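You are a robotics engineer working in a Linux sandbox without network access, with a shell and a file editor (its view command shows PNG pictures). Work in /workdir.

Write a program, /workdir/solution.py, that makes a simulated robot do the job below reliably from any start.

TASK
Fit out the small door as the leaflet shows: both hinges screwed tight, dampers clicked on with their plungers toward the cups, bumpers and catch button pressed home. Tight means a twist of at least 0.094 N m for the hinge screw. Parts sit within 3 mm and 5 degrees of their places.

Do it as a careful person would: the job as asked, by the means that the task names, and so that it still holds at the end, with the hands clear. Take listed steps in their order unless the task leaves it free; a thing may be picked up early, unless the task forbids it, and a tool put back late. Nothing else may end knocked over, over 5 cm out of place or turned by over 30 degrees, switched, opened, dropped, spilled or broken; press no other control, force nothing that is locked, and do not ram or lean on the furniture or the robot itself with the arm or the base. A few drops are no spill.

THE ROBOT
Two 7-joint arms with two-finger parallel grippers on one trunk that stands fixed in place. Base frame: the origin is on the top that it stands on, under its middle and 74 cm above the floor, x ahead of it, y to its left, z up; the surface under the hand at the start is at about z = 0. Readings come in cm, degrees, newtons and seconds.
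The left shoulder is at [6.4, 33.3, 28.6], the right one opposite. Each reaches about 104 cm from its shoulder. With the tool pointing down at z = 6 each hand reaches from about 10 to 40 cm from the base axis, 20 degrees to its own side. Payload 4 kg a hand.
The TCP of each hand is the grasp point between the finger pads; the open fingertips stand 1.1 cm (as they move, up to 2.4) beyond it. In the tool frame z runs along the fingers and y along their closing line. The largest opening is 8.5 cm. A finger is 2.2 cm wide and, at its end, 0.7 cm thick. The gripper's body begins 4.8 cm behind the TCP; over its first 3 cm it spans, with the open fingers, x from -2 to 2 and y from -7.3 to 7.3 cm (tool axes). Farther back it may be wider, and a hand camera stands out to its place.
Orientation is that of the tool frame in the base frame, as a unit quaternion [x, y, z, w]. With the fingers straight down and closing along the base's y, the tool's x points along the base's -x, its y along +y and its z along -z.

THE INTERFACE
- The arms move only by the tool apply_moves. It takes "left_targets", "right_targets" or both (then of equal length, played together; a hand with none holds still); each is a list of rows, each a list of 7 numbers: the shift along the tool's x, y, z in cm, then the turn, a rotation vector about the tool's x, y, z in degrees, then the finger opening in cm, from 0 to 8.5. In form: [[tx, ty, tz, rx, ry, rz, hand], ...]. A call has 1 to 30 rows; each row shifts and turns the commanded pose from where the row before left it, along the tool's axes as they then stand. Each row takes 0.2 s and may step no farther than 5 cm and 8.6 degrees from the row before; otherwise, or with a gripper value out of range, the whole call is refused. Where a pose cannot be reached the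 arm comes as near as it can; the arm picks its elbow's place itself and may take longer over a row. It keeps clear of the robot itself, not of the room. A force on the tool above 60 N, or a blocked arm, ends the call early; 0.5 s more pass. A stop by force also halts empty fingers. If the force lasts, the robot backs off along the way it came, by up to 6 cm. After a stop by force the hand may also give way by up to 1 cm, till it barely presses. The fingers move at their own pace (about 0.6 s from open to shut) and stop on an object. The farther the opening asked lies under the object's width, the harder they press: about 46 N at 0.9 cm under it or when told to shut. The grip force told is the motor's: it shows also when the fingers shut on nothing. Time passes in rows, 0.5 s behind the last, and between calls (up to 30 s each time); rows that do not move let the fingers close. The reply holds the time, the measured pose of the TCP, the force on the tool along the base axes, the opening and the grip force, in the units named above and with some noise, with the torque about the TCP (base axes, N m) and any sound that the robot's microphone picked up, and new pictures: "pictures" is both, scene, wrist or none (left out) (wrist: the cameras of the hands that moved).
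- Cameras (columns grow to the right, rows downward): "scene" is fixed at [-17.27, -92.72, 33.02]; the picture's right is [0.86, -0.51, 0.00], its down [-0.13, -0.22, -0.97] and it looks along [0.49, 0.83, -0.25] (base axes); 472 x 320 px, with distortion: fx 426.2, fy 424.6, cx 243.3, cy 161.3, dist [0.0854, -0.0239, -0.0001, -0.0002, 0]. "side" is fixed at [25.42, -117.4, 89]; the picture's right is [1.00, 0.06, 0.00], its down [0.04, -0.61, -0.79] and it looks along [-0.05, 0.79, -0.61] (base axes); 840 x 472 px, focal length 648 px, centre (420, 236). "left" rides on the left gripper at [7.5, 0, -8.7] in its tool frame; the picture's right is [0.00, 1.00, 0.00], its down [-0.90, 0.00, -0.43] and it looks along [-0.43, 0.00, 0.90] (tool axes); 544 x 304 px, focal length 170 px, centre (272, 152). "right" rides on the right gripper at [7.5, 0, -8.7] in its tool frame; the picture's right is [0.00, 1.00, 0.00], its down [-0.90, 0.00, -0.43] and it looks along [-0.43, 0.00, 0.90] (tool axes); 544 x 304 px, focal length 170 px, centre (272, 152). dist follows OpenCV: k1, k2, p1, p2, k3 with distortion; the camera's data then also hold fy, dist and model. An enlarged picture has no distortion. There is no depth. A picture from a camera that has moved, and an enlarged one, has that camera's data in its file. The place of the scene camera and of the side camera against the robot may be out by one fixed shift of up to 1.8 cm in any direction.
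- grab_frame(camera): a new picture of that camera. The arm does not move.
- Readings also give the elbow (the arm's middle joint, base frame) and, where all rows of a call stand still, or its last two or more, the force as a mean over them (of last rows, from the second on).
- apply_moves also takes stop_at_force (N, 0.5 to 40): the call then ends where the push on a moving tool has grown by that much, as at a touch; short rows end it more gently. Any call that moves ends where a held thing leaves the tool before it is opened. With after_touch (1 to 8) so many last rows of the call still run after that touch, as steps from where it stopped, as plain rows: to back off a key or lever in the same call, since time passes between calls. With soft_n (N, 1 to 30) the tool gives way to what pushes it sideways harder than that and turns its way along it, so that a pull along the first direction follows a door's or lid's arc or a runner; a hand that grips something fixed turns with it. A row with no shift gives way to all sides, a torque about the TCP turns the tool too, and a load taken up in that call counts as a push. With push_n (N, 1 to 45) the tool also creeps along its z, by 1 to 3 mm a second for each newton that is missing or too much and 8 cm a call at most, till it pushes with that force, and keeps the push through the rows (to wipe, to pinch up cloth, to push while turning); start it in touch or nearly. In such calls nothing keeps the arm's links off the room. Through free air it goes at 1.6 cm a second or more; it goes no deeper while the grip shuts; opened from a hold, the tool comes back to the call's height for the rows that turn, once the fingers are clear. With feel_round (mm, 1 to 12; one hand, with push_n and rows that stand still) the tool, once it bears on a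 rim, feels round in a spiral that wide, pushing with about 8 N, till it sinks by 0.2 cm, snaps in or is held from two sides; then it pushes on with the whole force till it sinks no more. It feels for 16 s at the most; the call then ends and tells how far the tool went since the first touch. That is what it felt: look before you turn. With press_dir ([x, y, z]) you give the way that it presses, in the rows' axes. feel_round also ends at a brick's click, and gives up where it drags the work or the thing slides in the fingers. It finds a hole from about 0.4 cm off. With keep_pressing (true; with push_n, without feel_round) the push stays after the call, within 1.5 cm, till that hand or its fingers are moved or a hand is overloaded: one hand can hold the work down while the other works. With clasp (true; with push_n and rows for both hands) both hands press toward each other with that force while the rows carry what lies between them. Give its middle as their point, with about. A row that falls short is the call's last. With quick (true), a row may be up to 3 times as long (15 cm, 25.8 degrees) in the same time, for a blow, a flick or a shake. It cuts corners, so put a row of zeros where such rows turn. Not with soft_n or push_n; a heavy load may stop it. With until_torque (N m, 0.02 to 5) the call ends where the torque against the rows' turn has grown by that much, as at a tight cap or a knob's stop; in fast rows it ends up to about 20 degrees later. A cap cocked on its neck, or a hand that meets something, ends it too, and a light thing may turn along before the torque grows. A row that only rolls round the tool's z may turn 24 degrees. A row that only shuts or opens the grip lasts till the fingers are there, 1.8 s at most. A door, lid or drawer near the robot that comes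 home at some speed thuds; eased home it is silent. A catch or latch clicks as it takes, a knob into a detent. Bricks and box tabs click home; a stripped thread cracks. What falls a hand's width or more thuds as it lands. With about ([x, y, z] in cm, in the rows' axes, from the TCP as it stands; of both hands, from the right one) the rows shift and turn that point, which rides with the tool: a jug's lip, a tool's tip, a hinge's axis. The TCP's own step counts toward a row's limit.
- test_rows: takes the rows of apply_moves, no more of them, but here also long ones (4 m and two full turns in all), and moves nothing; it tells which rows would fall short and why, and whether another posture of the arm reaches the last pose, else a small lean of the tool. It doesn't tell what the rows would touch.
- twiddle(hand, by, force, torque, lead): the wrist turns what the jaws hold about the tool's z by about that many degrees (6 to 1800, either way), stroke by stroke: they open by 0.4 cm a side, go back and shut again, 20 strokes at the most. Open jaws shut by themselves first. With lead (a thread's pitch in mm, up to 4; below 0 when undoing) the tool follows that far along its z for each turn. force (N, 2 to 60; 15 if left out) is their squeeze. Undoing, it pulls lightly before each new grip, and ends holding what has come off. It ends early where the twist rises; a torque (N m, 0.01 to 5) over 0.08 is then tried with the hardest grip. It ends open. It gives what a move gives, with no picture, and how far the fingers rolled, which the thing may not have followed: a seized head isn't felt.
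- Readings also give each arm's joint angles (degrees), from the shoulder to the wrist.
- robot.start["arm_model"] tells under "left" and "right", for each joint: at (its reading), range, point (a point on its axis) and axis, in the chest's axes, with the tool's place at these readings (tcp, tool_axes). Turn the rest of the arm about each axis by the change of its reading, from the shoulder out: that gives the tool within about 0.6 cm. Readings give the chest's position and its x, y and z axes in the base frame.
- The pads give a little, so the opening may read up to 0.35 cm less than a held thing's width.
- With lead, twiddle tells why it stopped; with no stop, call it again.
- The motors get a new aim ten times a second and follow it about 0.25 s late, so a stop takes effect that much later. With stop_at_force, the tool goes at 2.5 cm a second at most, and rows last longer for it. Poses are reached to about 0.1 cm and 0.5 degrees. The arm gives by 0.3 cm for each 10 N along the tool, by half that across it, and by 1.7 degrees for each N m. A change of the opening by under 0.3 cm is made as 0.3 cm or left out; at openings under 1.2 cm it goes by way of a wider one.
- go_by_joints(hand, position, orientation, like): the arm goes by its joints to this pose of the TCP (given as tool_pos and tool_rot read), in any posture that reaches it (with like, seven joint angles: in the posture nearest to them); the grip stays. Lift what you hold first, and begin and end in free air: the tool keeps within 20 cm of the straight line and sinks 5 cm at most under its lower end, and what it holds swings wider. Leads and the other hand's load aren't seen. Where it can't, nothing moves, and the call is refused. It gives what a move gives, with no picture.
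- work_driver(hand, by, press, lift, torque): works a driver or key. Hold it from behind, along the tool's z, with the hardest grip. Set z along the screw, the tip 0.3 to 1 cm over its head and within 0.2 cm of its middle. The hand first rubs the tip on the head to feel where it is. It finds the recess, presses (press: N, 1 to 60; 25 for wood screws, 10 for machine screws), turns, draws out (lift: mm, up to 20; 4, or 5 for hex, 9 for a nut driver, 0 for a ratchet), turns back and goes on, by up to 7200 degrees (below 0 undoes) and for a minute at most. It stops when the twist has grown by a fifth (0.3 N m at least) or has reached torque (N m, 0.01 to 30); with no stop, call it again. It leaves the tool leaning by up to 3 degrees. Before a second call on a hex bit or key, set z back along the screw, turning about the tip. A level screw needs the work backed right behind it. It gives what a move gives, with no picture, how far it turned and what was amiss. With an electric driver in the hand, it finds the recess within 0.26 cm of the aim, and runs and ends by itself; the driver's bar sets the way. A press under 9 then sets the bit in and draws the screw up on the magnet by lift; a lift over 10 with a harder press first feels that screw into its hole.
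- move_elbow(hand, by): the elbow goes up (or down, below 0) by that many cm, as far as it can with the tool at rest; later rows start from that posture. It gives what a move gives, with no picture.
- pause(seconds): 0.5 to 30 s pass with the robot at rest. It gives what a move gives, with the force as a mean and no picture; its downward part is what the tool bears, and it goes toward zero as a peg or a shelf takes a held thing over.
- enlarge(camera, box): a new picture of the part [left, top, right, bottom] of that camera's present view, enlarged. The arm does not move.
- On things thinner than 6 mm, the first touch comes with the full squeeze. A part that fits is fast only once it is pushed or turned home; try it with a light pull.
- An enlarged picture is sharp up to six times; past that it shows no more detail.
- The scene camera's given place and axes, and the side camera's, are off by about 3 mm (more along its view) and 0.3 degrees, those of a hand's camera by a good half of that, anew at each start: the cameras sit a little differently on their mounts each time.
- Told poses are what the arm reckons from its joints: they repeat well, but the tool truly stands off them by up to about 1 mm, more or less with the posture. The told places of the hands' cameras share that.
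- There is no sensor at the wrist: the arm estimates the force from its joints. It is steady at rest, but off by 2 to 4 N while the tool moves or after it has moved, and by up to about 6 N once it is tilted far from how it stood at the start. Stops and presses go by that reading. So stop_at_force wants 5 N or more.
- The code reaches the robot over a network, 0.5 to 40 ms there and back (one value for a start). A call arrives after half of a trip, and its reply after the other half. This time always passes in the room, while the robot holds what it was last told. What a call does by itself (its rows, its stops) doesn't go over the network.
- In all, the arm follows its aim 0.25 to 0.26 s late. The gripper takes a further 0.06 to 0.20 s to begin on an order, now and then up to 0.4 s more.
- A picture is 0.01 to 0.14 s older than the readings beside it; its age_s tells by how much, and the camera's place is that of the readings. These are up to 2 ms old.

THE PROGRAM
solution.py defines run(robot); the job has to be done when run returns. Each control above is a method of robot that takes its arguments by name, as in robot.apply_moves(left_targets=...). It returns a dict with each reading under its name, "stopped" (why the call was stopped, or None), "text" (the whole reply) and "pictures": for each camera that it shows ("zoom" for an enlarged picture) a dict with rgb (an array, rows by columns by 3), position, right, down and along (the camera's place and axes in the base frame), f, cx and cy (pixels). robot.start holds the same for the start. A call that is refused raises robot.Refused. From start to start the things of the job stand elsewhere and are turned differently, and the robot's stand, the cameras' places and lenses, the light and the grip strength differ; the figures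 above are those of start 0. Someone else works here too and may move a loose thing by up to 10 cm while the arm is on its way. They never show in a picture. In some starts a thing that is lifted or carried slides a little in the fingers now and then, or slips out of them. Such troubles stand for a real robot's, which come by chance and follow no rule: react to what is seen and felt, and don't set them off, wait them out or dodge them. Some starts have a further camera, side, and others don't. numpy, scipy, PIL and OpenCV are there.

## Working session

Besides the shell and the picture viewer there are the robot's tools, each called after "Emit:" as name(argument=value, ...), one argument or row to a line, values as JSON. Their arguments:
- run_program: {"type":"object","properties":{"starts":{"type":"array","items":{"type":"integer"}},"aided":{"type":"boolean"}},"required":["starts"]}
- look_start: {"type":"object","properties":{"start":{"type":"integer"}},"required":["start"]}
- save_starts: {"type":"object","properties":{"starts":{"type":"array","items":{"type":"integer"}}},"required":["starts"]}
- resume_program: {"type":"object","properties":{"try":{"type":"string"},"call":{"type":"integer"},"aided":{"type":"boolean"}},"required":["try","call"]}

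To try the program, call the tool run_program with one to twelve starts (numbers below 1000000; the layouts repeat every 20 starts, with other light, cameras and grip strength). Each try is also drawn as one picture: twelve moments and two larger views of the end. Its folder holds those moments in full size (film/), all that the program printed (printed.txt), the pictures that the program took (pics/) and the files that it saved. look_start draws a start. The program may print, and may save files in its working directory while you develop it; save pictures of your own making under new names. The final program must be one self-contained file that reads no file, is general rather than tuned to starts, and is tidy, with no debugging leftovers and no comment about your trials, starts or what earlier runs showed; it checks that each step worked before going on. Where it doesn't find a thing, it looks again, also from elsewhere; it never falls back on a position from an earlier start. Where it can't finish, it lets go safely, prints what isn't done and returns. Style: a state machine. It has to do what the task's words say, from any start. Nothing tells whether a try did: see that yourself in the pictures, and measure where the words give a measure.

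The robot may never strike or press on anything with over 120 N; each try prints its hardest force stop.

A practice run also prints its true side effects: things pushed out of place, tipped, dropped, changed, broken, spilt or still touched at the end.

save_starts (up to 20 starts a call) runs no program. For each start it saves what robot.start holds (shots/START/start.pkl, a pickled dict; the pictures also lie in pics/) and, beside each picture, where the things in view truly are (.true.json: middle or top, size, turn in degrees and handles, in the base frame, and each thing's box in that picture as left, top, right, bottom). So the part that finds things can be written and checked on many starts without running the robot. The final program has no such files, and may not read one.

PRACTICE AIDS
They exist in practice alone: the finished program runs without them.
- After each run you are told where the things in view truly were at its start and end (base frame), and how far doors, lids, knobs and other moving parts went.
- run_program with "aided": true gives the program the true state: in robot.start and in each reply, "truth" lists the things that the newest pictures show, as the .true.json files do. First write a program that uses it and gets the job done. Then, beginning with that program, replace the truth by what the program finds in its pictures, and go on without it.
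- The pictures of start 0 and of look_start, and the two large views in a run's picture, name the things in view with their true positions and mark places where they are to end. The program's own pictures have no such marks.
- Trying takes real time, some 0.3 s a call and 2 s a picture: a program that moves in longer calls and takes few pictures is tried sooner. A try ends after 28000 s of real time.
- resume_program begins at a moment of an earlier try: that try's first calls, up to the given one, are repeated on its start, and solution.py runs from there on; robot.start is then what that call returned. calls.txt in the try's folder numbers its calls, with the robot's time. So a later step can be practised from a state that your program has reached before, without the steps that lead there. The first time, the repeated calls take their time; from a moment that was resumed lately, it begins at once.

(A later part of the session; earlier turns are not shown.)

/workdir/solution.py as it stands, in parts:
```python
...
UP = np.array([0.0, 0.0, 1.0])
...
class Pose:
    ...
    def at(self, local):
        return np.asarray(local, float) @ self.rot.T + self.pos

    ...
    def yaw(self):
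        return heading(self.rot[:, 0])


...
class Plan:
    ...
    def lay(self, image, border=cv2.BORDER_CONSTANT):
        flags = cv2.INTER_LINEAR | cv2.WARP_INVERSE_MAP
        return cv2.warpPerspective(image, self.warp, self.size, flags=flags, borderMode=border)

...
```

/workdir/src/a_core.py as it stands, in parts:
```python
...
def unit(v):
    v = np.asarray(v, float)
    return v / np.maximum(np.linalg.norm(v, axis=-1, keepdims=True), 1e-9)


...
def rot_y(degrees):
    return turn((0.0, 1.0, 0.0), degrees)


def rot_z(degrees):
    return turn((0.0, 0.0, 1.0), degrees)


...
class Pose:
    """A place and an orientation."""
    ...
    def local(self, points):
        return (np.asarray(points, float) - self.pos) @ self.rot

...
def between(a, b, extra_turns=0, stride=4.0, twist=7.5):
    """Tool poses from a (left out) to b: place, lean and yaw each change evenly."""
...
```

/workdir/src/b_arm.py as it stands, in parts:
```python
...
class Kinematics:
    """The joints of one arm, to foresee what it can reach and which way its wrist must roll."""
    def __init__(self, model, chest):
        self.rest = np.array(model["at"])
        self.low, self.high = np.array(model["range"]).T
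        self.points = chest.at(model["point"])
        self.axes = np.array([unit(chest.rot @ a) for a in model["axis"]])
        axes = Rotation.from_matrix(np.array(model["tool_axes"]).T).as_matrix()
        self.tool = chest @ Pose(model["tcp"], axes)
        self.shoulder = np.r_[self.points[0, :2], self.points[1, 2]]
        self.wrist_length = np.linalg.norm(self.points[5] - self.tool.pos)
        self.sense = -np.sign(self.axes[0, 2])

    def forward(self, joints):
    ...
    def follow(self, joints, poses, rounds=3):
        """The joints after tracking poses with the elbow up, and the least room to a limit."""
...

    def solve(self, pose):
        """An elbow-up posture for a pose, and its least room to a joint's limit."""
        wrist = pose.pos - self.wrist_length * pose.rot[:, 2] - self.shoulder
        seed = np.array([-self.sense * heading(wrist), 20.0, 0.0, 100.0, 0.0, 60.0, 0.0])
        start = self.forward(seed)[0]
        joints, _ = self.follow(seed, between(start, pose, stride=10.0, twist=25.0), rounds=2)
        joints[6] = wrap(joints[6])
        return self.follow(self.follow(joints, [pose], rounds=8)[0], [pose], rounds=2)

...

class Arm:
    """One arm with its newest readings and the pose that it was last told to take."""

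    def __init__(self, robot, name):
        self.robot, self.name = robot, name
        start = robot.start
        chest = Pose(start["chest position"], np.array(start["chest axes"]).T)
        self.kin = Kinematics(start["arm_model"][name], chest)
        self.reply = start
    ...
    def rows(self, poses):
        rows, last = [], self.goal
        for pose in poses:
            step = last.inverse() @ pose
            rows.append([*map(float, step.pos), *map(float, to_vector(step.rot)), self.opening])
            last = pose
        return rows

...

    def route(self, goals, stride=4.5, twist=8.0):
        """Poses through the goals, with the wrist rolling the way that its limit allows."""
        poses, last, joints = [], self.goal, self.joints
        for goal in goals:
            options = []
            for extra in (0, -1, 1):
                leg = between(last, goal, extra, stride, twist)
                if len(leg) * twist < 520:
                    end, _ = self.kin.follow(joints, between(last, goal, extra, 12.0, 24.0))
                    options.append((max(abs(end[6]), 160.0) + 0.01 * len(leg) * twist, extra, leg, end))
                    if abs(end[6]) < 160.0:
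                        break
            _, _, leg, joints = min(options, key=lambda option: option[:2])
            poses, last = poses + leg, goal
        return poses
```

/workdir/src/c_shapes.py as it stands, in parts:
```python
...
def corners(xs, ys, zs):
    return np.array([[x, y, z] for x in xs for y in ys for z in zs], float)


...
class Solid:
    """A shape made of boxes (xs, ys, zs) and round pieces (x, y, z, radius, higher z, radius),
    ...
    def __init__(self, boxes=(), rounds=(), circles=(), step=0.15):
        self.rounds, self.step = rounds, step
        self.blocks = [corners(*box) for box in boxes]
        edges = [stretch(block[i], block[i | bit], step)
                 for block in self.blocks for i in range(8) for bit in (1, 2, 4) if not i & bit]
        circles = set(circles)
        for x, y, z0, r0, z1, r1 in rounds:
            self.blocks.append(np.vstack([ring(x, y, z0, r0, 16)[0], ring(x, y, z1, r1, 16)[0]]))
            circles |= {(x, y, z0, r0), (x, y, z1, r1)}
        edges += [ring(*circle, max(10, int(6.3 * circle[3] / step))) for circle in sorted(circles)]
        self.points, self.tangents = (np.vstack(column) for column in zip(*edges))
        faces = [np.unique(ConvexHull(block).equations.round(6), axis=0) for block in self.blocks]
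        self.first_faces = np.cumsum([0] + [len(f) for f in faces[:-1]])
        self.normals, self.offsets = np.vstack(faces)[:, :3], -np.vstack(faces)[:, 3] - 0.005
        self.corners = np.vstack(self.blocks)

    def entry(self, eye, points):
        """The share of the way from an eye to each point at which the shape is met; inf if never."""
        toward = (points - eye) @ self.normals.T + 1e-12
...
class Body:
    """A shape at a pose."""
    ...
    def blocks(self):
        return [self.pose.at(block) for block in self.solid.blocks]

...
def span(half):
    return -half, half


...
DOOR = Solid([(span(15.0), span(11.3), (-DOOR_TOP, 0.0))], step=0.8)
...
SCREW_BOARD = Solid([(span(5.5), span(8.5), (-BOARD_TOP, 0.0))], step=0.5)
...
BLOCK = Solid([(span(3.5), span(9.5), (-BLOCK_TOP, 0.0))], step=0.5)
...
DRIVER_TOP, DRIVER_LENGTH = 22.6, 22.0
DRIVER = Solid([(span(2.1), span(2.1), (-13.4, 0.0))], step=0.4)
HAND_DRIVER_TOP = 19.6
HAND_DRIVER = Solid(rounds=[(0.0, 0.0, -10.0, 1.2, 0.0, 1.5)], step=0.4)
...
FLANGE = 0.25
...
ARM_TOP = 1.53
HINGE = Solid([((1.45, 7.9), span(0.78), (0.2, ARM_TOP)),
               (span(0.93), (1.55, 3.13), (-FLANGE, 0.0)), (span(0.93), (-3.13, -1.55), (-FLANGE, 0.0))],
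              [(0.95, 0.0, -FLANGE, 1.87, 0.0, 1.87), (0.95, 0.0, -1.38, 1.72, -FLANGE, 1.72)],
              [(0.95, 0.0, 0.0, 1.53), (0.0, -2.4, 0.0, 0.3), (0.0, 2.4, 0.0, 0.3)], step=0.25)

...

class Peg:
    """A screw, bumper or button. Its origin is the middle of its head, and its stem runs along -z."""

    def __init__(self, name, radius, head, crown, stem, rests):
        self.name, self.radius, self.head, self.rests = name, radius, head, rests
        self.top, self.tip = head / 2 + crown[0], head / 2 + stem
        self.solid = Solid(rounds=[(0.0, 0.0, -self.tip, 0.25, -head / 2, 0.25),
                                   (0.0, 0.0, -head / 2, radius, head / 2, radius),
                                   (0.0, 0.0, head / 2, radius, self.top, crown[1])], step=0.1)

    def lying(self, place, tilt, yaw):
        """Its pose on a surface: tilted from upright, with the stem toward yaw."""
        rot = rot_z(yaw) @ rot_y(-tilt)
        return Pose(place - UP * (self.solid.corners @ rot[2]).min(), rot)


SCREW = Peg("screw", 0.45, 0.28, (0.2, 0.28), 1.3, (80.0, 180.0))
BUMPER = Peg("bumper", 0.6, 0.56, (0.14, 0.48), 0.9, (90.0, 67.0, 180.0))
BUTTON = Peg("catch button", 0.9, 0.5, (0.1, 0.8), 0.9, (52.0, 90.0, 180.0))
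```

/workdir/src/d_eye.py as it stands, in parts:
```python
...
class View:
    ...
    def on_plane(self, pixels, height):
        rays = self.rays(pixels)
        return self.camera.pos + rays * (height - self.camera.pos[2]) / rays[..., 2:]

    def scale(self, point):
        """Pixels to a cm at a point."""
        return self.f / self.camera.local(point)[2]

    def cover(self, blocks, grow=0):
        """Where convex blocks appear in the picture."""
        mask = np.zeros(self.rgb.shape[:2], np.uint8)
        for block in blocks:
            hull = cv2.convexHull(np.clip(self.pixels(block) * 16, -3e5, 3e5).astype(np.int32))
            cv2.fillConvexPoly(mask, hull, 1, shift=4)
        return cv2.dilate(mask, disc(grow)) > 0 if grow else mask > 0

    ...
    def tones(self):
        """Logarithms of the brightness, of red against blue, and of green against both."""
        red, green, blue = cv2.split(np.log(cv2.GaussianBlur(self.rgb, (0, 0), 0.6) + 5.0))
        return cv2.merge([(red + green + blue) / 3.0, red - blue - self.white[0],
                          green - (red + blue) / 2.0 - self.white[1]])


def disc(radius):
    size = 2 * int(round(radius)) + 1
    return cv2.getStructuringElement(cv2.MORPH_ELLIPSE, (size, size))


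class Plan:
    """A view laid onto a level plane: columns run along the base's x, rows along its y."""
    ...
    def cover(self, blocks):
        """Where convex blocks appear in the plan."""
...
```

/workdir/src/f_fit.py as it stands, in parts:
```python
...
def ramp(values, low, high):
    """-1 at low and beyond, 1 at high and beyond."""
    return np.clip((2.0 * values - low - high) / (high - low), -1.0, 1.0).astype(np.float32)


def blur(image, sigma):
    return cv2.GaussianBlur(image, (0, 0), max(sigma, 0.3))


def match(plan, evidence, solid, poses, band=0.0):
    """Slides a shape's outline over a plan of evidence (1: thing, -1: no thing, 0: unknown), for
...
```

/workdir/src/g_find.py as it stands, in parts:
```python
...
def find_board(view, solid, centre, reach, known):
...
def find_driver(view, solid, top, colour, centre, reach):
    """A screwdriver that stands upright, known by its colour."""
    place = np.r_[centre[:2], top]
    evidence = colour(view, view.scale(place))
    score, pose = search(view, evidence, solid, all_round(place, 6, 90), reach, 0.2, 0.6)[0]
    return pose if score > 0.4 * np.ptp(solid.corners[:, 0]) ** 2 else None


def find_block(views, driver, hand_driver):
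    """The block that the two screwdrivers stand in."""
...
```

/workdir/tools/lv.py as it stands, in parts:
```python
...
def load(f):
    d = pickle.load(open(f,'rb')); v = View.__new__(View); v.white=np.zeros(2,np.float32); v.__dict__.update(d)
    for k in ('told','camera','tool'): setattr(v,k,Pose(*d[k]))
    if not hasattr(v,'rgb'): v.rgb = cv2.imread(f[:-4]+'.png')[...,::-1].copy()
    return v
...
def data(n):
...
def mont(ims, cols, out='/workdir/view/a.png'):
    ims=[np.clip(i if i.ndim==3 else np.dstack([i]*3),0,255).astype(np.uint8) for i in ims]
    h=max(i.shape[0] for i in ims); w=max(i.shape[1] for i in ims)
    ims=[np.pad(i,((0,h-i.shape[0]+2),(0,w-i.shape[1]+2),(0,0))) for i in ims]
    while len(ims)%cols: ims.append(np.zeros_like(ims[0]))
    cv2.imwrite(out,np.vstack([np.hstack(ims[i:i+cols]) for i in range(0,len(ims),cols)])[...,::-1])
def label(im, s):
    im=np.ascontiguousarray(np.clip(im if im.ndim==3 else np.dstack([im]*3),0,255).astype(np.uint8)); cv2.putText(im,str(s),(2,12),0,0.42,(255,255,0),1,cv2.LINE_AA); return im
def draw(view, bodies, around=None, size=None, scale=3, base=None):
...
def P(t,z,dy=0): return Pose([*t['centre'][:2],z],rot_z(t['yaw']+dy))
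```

View /workdir/view/a.png

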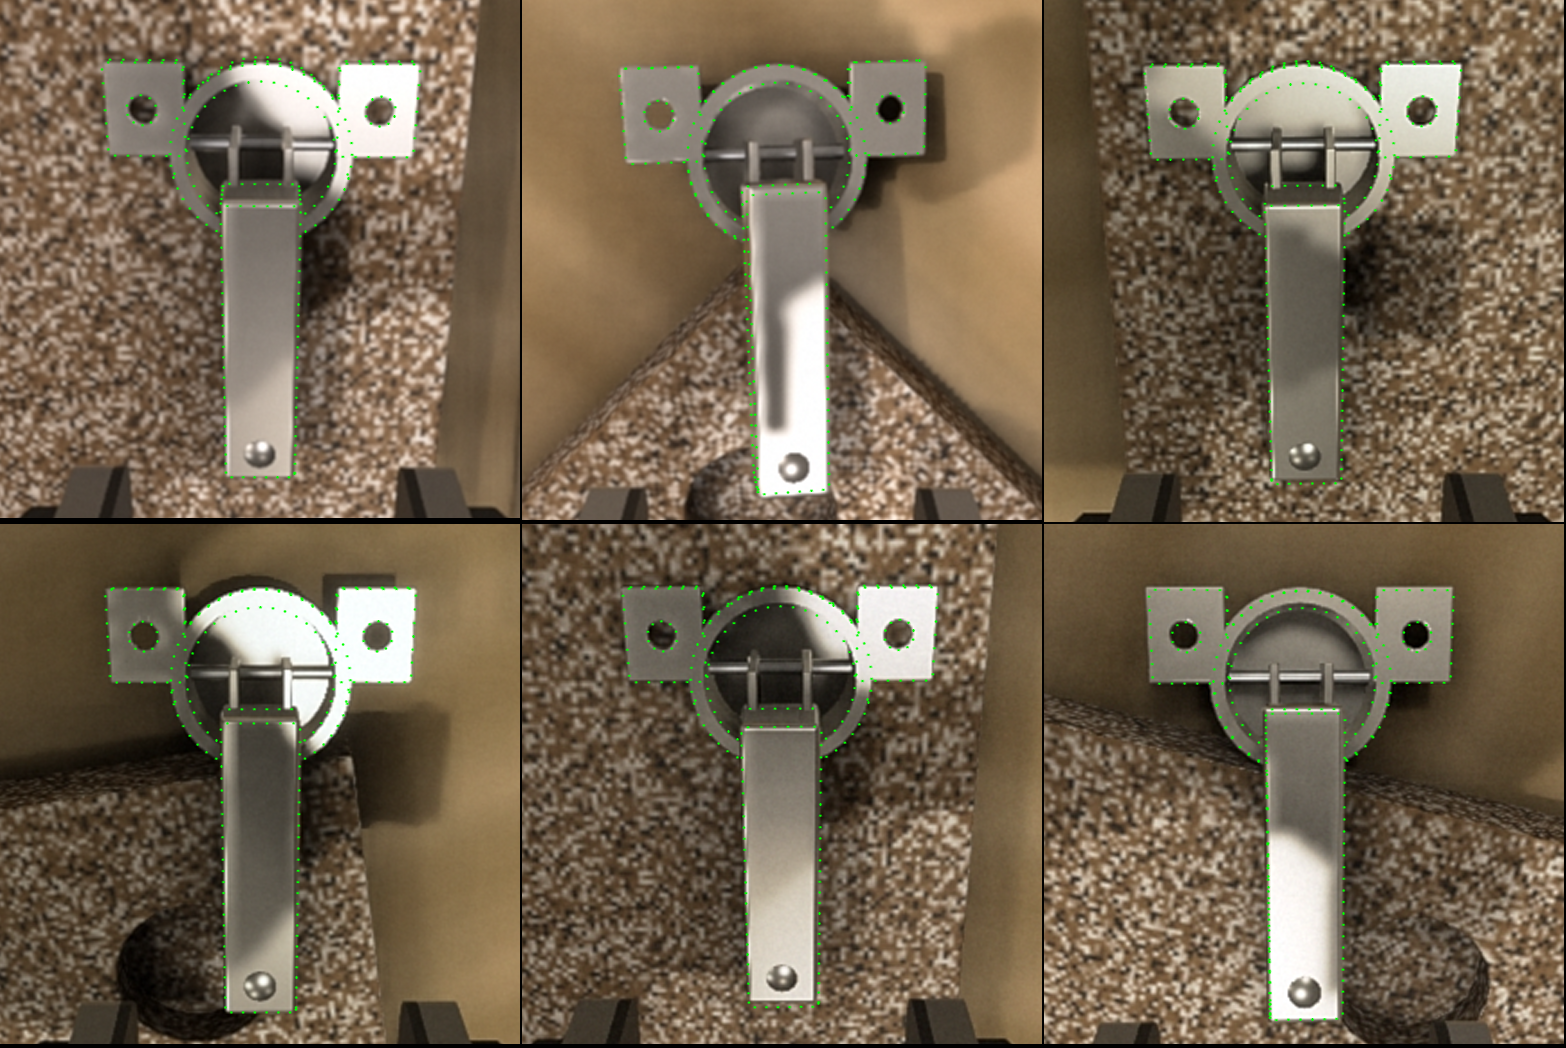

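```bash
cd /workdir; python3 - <<'E'
s=open('/workdir/src/c_shapes.py').read()
s=s.replace("((1.45, 7.9), span(0.78), (0.2, ARM_TOP))","((1.45, 7.9), span(0.75), (0.2, ARM_TOP))").replace("(span(0.93), (1.55, 3.13), (-FLANGE, 0.0)), (span(0.93), (-3.13, -1.55), (-FLANGE, 0.0))","(span(0.91), (1.55, 3.11), (-FLANGE, 0.0)), (span(0.91), (-3.11, -1.55), (-FLANGE, 0.0))").replace("(0.95, 0.0, -FLANGE, 1.87, 0.0, 1.87)","(0.95, 0.0, -FLANGE, 1.85, 0.0, 1.85)").replace("(0.95, 0.0, 0.0, 1.53)","(0.95, 0.0, 0.0, 1.55)")
open('/workdir/src/c_shapes.py','w').write(s)
E
cat > /tmp/a.py <<'E'
exec(open('/workdir/tools/lv.py').read())
ims=[]
def ev(v,sc): return ramp(cv2.morphologyEx(v.tones[...,1],cv2.MORPH_CLOSE,disc(0.1*sc)),0.32,0.14)
for n in (0,2,8,9,12,13,14,17,19):
    o,T,view=data(n); vs=[view('R1'),view('R2')]; row=[];row2=[]
    for t in T('hinge screw')+T('push-in')+T('catch'):
        c=np.array(t['centre']); v=min(vs,key=lambda v:abs(v.tool.pos[1]-c[1])); 
        row.append(draw(v,[],c,1.8,100)); row2.append(draw(v,[],c,1.8,100,base=ev(v,v.scale(c)) if t['name'][0]!='c' else v.tones[...,1]-0.5))
    for a,b in zip(row,row2): ims+=[a,b]
    while len(ims)%14: ims.append(ims[0]*0)
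mont(ims,14)
E
python3 /tmp/a.py
```

```text
(no output)
```

View /workdir/view/a.png

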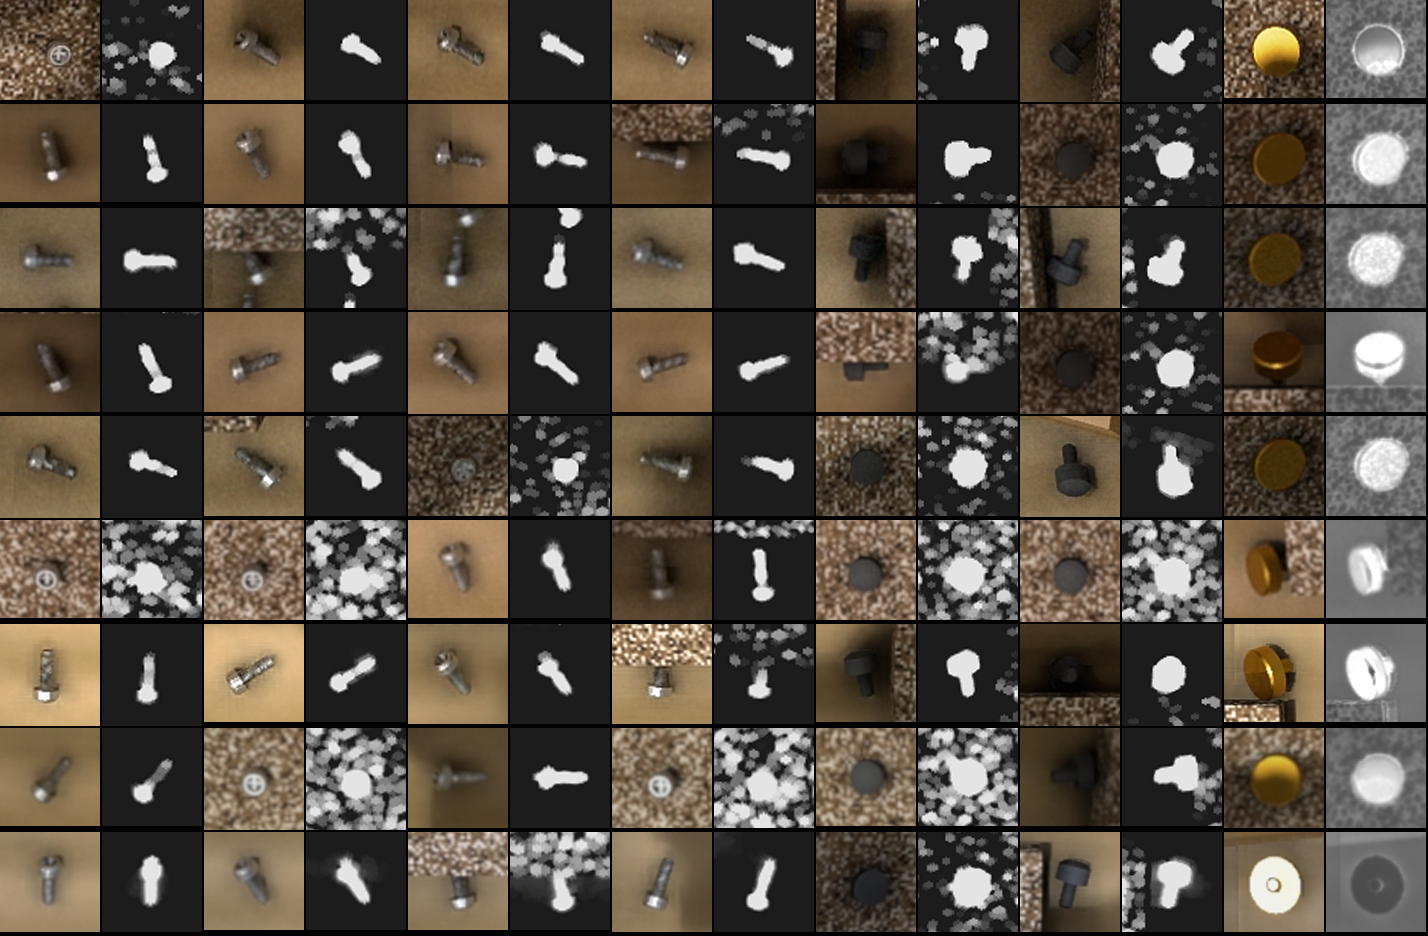

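```bash
cd /workdir; cat > src/h_pegs.py <<'E'


# ----------------------------------------------------------------------------- finding the small parts

def surroundings(image, scale):
    """The median of an image over a few cm."""
    shrink = max(1.0, scale / 5.0)
    small = cv2.resize(image, None, fx=1 / shrink, fy=1 / shrink, interpolation=cv2.INTER_AREA)
    return cv2.resize(ndimage.median_filter(small, 15), image.shape[::-1])


def unlike_ground(view, scale, grounds, known):
    """Evidence of a small part on the table or on one of the grounds (boards and door)."""
    light, warm, _ = cv2.split(view.tones)
    filled = cv2.morphologyEx(warm, cv2.MORPH_CLOSE, disc(0.1 * scale))
    wood = np.clip(surroundings(filled, scale), 0.38, 0.7)
    yellow = ramp(blur(warm, 0.04 * scale) - wood, 0.2, 0.45)
    evidence = ramp(filled / wood, 0.72, 0.35)
    for ground in grounds:
        face = view.cover(ground.blocks)
        if not face.any():
            continue
        if ground.solid is DOOR:
            own = ramp(light - surroundings(light, scale), -0.15, -0.55)
        else:
            own = ramp(filled / np.median(filled[face]), 0.62, 0.3)
        rim = cv2.morphologyEx(np.uint8(face), cv2.MORPH_GRADIENT, disc(0.25 * scale)) > 0
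        evidence = np.where(rim, np.median([evidence, own, 0.0 * own], axis=0), np.where(face, own, evidence))
    hidden = view.cover([block for body in known for block in body.blocks], 0.15 * scale) | ~view.unhidden
    return np.where(hidden, 0.0, np.maximum(evidence, yellow)).astype(np.float32)


def ground_at(point, grounds):
    """The height of the surface under a point."""
    for ground in grounds:
        if np.all(np.abs(ground.pose.local(point)[:2]) < ground.solid.corners[:, :2].max(0)):
            return ground.pose.pos[2]
    return 0.0


def blobs(view, evidence, scale, grounds):
    """The points on the table or the grounds where something of a small part's size may be."""
    count, _, stats, centres = cv2.connectedComponentsWithStats(np.uint8(blur(evidence, 0.08 * scale) > 0.3))
    points = []
    for area, centre in zip(stats[1:, cv2.CC_STAT_AREA], centres[1:]):
        for height in sorted({0.0} | {ground.pose.pos[2] for ground in grounds}, reverse=True):
            point = view.on_plane(centre, height + 0.5)
            if ground_at(point, grounds) == height and 0.2 < area / view.scale(point) ** 2 < 7.0:
                points.append(point - 0.5 * UP)
                break
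    return points


class Part:
    """A small part as it was seen: its kind, its pose, its tilt from upright and the height it rests on."""

    def __init__(self, peg, pose, tilt, ground, score):
        self.peg, self.pose, self.tilt, self.ground, self.score = peg, pose, tilt, ground, score
        self.solid = peg.solid


def colour_fits(view, peg, pose):
    """Whether a part's head has the colour of its kind: steel, dark rubber or brass."""
    head = view.cover([pose.at(0.7 * peg.solid.blocks[1])]) & view.unhidden
    if not head.any():
        return False
    light, warm, _ = view.tones[head].T
    around = np.median(view.tones[view.cover([pose.at(3.0 * peg.solid.blocks[1])]), 0])
    if peg is BUTTON:
        return np.percentile(warm, 75) > 0.6 or np.median(light) > 5.3
    return np.median(warm) < 0.45


def identify(view, evidence, point, on_board, pegs):
    """The likeliest readings of what lies at a point, best first."""
    plan = Plan(view, point[2] + 0.5, point, 2.6, 0.06)
    laid = plan.lay(blur(evidence, 0.02 * view.scale(point)))
    parts = []
    for peg in pegs:
        for tilt in peg.rests + (0.0,) * on_board:
            poses = [peg.lying(point, tilt, yaw) for yaw in range(0, 360, 12 if tilt % 180 else 360)]
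            if not tilt:
                poses = [Pose(point + peg.stands * UP)]
            score, pose = match(plan, laid, peg.solid if tilt else peg.cap, poses, 0.2)[0]
            if colour_fits(view, peg, pose):
                parts.append(Part(peg, pose, tilt, point[2], score))
    return sorted(parts, key=lambda part: -part.score)
E
python3 - <<'E'
s=open('/workdir/src/c_shapes.py').read()
i=s.index('class Peg:')
s=s[:i]+'''class Peg:
    """A screw, bumper or button. Its origin is the middle of its head, and its stem runs along -z.
    It lies at one of some tilts (rests), or stands in its board with the origin so high above it."""

    def __init__(self, name, radius, head, crown, stem, rests, stands):
        self.name, self.radius, self.head, self.rests, self.stands = name, radius, head, rests, stands
        self.top, self.tip = head / 2 + crown[0], head / 2 + stem
        rounds = [(0.0, 0.0, -head / 2, radius, head / 2, radius), (0.0, 0.0, head / 2, radius, self.top, crown[1])]
        self.solid = Solid(rounds=[(0.0, 0.0, -self.tip, 0.25, -head / 2, 0.25)] + rounds, step=0.1)
        self.cap = Solid(rounds=[(0.0, 0.0, -stands, 0.25, -head / 2, 0.25)] + rounds, step=0.1)

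    def lying(self, place, tilt, yaw):
        """Its pose on a surface: tilted from upright, with the stem toward yaw."""
        rot = rot_z(yaw) @ rot_y(-tilt)
        return Pose(place - UP * (self.solid.corners @ rot[2]).min(), rot)


SCREW = Peg("screw", 0.45, 0.28, (0.2, 0.28), 1.3, (80.0, 180.0), 0.66)
BUMPER = Peg("bumper", 0.6, 0.56, (0.14, 0.48), 0.9, (90.0, 67.0, 180.0), 0.48)
BUTTON = Peg("catch button", 0.9, 0.5, (0.1, 0.8), 0.9, (52.0, 90.0, 180.0), 0.45)
PEGS = (SCREW, BUMPER, BUTTON)
'''
open('/workdir/src/c_shapes.py','w').write(s)
E
sed -i 's/\[a-g\]_/[a-h]_/' tools/lv.py
cat >> tools/lv.py <<'E'
def scene(n):
    o,T,view=data(n); door=Body(DOOR,P(T('small door')[0],1.9))
    v=view('R4'); e=find_driver(v,DRIVER,DRIVER_TOP,green,(38,-30),25); h=find_driver(v,HAND_DRIVER,HAND_DRIVER_TOP,orange,(38,-30),25)
    if h is None: h=Pose(np.r_[T('cross')[0]['centre'][:2],19.6])
    b=find_block([v,view('R1')],e,h); sb=Body(SCREW_BOARD,find_board(view('R1'),SCREW_BOARD,(25,-28),30,[door]))
    col=Solid(rounds=[(0,0,0,4.9,30,4.9)],step=5)
    known=[Body(BLOCK,b),Body(DRIVER,e),Body(HAND_DRIVER,h),Body(col,Pose([6.4,-33.3,0]))]
    return o,T,view,[door,sb],known
E
cat > /tmp/a.py <<'E'
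exec(open('/workdir/tools/lv.py').read())
import time
K={'hinge screw':SCREW,'push-in bumper':BUMPER,'catch button':BUTTON}
bad=[]
for n in range(20):
    o,T,view,grounds,known=scene(n); out=[]; tr=T('hinge screw')+T('push-in')+T('catch'); hit=set(); t0=time.time()
    for nm in ('R1','R2'):
        v=view(nm); sc=v.scale(np.array([22,v.tool.pos[1],0.])); ev=unlike_ground(v,sc,grounds,known)
        for p in blobs(v,ev,sc,grounds):
            if not(6<p[0]<45 and -60<p[1]<-5) or p[2]==1.9: continue
            r=identify(v,ev,p,p[2]>2,PEGS)
            if not r: continue
            a=r[0]; k=min(range(len(tr)),key=lambda k:np.linalg.norm((tr[k]['centre']-a.pose.pos)[:2])); t=tr[k]; d=np.linalg.norm((t['centre']-a.pose.pos)[:2])
            ok=d<0.9 and K[t['name']] is a.peg and abs(t['tilt']-a.tilt)<3
            if ok: hit.add(k)
            elif a.score>0.15:
                out.append(f"{nm} {a.peg.name[:3]} t{a.tilt:.0f} s{a.score:.2f} "+(f"[{t['name'][6:9]} t{t['tilt']}]" if d<1.5 else f"FP{p[:2].round(0)}")); bad.append(label(draw(v,[Body(a.peg.solid,a.pose)],a.pose.pos,2,130),n))
    print(n,'missed',[(tr[k]['name'][6:9],tr[k]['tilt']) for k in range(len(tr)) if k not in hit],*out,f'{time.time()-t0:.1f}',sep=' | ')
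mont(bad[:72],12)
E
python3 /tmp/a.py | sed 's/  */ /g'
```

```text
Traceback (most recent call last):
  File "/tmp/a.py", line 11, in <module>
    r=identify(v,ev,p,p[2]>2,PEGS)
  File "<string>", line 997, in identify
TypeError: can't multiply sequence by non-int of type 'numpy.bool'
```

```bash
cd /workdir; sed -i 's/for tilt in peg.rests + (0.0,) \* on_board:/for tilt in peg.rests + ((0.0,) if on_board else ()):/' src/h_pegs.py; python3 /tmp/a.py | sed 's/  */ /g'
```

```text
0 | missed | [('but', 0)] | R1 scr t80 s0.92 FP[ 40. -15.] | R1 cat t52 s3.88 [but t0] | R2 cat t52 s1.39 FP[ 40. -16.] | R2 cat t90 s1.93 [but t0] | R2 bum t67 s1.53 [n b t90] | 3.7
1 | missed | [] | R1 scr t180 s0.32 FP[ 40. -15.] | R1 scr t80 s1.19 FP[ 22. -11.] | R2 scr t80 s1.04 [n b t90] | R2 bum t180 s1.28 FP[ 22. -11.] | 3.9
2 | missed | [] | R1 scr t180 s0.32 FP[ 36. -14.] | R1 bum t67 s1.21 FP[18. -8.] | R2 bum t67 s1.88 [n b t90] | R2 bum t67 s1.86 [n b t0] | R2 cat t52 s2.03 FP[19. -8.] | 3.7
3 | missed | [] | R1 scr t180 s0.95 FP[18. -9.] | R2 bum t67 s1.96 [n b t90] | R2 cat t52 s2.90 [but t0] | R2 bum t67 s1.89 [n b t0] | R2 cat t52 s1.99 FP[18. -9.] | 3.7
4 | missed | [('n b', 90), ('but', 180)] | R1 cat t90 s0.42 FP[ 33. -36.] | R1 cat t52 s2.72 [but t180] | R1 bum t67 s1.94 [n b t90] | R2 cat t90 s0.76 FP[ 31. -10.] | R2 cat t52 s2.34 [but t180] | R2 bum t67 s1.96 [n b t90] | 3.6
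5 | missed | [('but', 180)] | R1 cat t52 s3.93 [but t180] | R1 scr t80 s1.22 FP[ 27. -10.] | R2 cat t90 s1.08 [but t180] | R2 cat t52 s1.70 FP[ 27. -10.] | R2 scr t80 s0.92 [n b t90] | 3.7
6 | missed | [('but', 180)] | R1 cat t90 s1.01 FP[ 44. -47.] | R1 scr t80 s1.12 FP[ 32. -11.] | R1 scr t80 s1.02 FP[ 33. -13.] | R1 bum t67 s1.73 [n b t90] | R1 scr t80 s0.89 [but t180] | R1 bum t180 s1.81 [n b t0] | R1 bum t67 s1.21 FP[15. -8.] | R2 bum t180 s1.21 FP[ 32. -12.] | R2 cat t52 s4.19 [but t180] | R2 bum t67 s1.77 FP[15. -8.] | 4.3
7 | missed | [] | R1 cat t90 s0.59 FP[ 43. -40.] | R1 bum t90 s1.15 FP[28. -6.] | R2 scr t80 s0.61 [but t0] | R2 bum t67 s2.03 [n b t90] | R2 scr t80 s0.60 [but t0] | R2 bum t67 s1.62 [n b t90] | 3.8
8 | missed | [('scr', 80)] | R1 scr t80 s1.26 FP[39. -5.] | R1 scr t80 s1.27 FP[22. -9.] | R2 scr t80 s0.53 [but t0] | R2 bum t67 s2.03 [n b t90] | R2 scr t80 s0.68 [n b t90] | R2 bum t180 s1.50 FP[22. -9.] | 3.8
9 | missed | [('n b', 90)] | R1 bum t90 s1.12 FP[28. -8.] | R1 scr t80 s1.03 [n b t90] | R2 bum t67 s1.92 [n b t0] | R2 bum t90 s1.34 FP[28. -9.] | R2 scr t80 s1.08 [n b t90] | 3.5
10 | missed | [('scr', 79), ('n b', 90), ('n b', 0)] | R1 bum t67 s0.87 FP[ 45. -17.] | R1 scr t80 s0.50 FP[41. -9.] | R1 cat t90 s0.86 FP[ 35. -38.] | R1 bum t67 s2.00 [n b t90] | R1 bum t180 s1.86 [n b t0] | R1 scr t180 s0.82 [scr t80] | R2 cat t90 s1.29 FP[ 35. -12.] | R2 bum t67 s1.91 [n b t90] | R2 bum t67 s1.99 [n b t0] | R2 cat t52 s3.82 [but t180] | 3.5
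11 | missed | [('but', 180)] | R1 scr t80 s0.25 FP[ 41. -11.] | R1 cat t90 s1.17 FP[ 33. -41.] | R1 bum t90 s1.20 FP[22. -9.] | R2 cat t52 s2.77 [but t180] | R2 bum t90 s1.69 FP[22. -9.] | R2 scr t80 s1.30 [scr t0] | 3.8
12 | missed | [] | R1 scr t80 s0.57 FP[ 41. -14.] | R2 scr t80 s0.59 [but t0] | 3.6
13 | missed | [('scr', 0), ('scr', 0)] | R1 scr t80 s1.21 FP[ 44. -18.] | R1 scr t80 s0.35 FP[41. -8.] | R1 cat t90 s1.37 FP[ 35. -39.] | R1 bum t67 s1.25 [scr t0] | R1 bum t90 s1.23 [scr t0] | R2 bum t67 s1.89 [n b t0] | R2 bum t67 s1.74 [n b t0] | R2 scr t80 s1.25 [scr t0] | R2 scr t80 s1.18 [scr t0] | R2 scr t80 s1.21 [scr t0] | 3.9
14 | missed | [] | R1 cat t52 s1.68 FP[ 41. -47.] | R1 scr t80 s1.13 FP[ 40. -11.] | R1 bum t90 s1.03 FP[ 23. -11.] | R1 bum t90 s0.97 FP[ 24. -12.] | R2 bum t67 s1.68 [n b t180] | R2 scr t80 s1.21 [n b t90] | R2 cat t180 s1.32 FP[ 23. -11.] | 3.9
15 | missed | [('but', 180)] | R1 scr t80 s1.03 FP[ 32. -13.] | R1 cat t52 s2.55 [but t180] | R2 cat t52 s1.36 [but t180] | R2 bum t67 s1.97 [n b t0] | R2 scr t80 s1.51 [n b t90] | 3.4
16 | missed | [('scr', 80)] | R1 scr t80 s0.26 FP[ 42. -12.] | R1 bum t67 s1.23 FP[24. -7.] | R1 cat t52 s3.82 [but t180] | R2 bum t67 s1.92 [n b t0] | R2 bum t90 s1.62 FP[23. -8.] | R2 cat t52 s2.18 [but t180] | R2 cat t52 s4.18 [but t180] | 3.1
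17 | missed | [('n b', 0), ('but', 0)] | R1 cat t52 s3.60 [but t0] | R1 bum t67 s2.07 [n b t0] | R1 scr t80 s1.10 FP[ 22. -17.] | R1 bum t67 s1.39 [scr t0] | R2 cat t52 s3.43 [but t0] | R2 bum t67 s1.91 [n b t0] | R2 scr t80 s1.13 [n b t90] | R2 cat t52 s1.55 FP[ 22. -17.] | 2.9
18 | missed | [('n b', 0)] | R1 scr t180 s0.37 FP[ 36. -19.] | R1 bum t180 s1.97 [n b t0] | R1 bum t90 s1.37 FP[20. -6.] | R2 bum t67 s1.97 [n b t0] | R2 bum t67 s1.77 FP[22. -7.] | R2 bum t90 s1.87 FP[21. -8.] | R2 bum t90 s2.00 FP[19. -7.] | 3.3
19 | missed | [] | R1 scr t180 s0.26 FP[ 44. -19.] | R1 scr t80 s1.06 [n b t90] | R1 scr t80 s1.27 FP[19. -6.] | R2 bum t90 s1.94 FP[19. -6.] | 3.1
```

```bash
cd /workdir; python3 - <<'E'
s=open('/workdir/src/b_arm.py').read()
i=s.index('    def solve(self, pose):'); j=s.index('class Arm:')
s=s[:i]+'''    def posture(self, pos, rot):
        """For arrays of tool poses: the wrists, the raised elbows, and which poses are in easy reach."""
        wrist = pos - self.wrist_length * rot[:, :, 2]
        length, way = np.linalg.norm(wrist - self.shoulder, axis=1), unit(wrist - self.shoulder)
        side = unit(np.cross(UP, way))
        along = (self.upper_arm ** 2 - self.forearm ** 2 + length ** 2) / (2.0 * length)
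        out = np.sqrt(np.maximum(self.upper_arm ** 2 - along ** 2, 0.0))
        elbow = self.shoulder + along[:, None] * way + out[:, None] * np.cross(way, side)
        fore = unit(wrist - elbow)
        pivot = unit(np.cross(fore, rot[:, :, 2]))
        roll = np.sum(pivot * rot[:, :, 1], axis=1) * np.sign(np.sum(pivot * side, axis=1))
        easy = (length > 26.0) & (length < 71.0) & (np.linalg.norm((wrist - self.shoulder)[:, :2], axis=1) > 16.0)
        return wrist, elbow, easy & (np.sum(fore * rot[:, :, 2], axis=1) > -0.33), roll < 0.96

    def lead(self, joints, a, b):
        """The poses from a to b with the wrist rolling the way that its limit allows,
        and the joints at their end; None where there is no such way."""
        for extra in (0, -1, 1):
            poses = between(a, b, extra)
            if len(poses) < 60:
                end, room = self.follow(joints, between(a, b, extra, 10.0, 20.0))
                if room > min(4.0, self.follow(joints, [a], 1)[1] - 1.0):
                    return poses, end
        return None


'''+s[j:]
s=s.replace("        self.sense = -np.sign(self.axes[0, 2])\n","        self.upper_arm, self.forearm = np.linalg.norm(np.diff(self.points[[1, 3, 5]], axis=0), axis=1)\n")
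i=s.index('    def route(self')
s=s[:i]+'''    def would_reach(self, poses):
        """Asks the robot whether it can follow poses."""
        some = [poses[round(k)] for k in np.linspace(0, len(poses) - 1, min(len(poses), 30))]
        return self.robot.test_rows(**{f"{self.name}_targets": self.rows(some)})
'''
open('/workdir/src/b_arm.py','w').write(s)
s=open('/workdir/src/c_shapes.py').read()
s=s.replace("        self.corners = np.vstack(self.blocks)\n","""        self.corners = np.vstack(self.blocks)
        self.middles = np.array([(block.max(0) + block.min(0)) / 2 for block in self.blocks])
        self.halves = np.array([np.ptp(block, axis=0) / 2 for block in self.blocks])
""")
open('/workdir/src/c_shapes.py','w').write(s)
E
cat > /tmp/a.py <<'E'
exec(open('/workdir/tools/lv.py').read())
st=pickle.load(open('/workdir/shots/0/start.pkl','rb')); chest=Pose(st["chest position"], np.array(st["chest axes"]).T)
k=Kinematics(st['arm_model']['left'],chest); print(k.upper_arm,k.forearm,k.wrist_length,k.shoulder); print(k.points)
E
python3 /tmp/a.py; grep -h "would\|test" runs/*/printed.txt | head -5 | cut -c1-400
```

```text
42.079188442744474 31.441496465658243 30.950006462034867 [ 5.98 33.   28.59]
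[[ 5.98 33.   15.76]
 [ 6.4  33.34 28.59]
 [15.01 23.85 45.28]
 [22.71 13.48 61.91]
 [37.51 -1.   59.45]
 [45.24 -8.14 58.23]
 [45.24 -8.15 41.49]]
{'stopped': None, 'text': "left hand would fall short: row 1 (row 1: the arm would meet the robot's body; short by 7.9 cm and 10.0 degrees; no clear posture reaches the last pose from here)", 'left hand would fall short': "row 1 (row 1: the arm would meet the robot's body; short by 7.9 cm and 10.0 degrees; no clear posture reaches the last pose from here)", 'pictures': {}}
left hand would fall short: row 1 (row 1: joint 4, 5 at its end (1 is at the shoulder); short by 35.8 cm and 45.0 degrees; no clear posture reaches the last pose from here)
```

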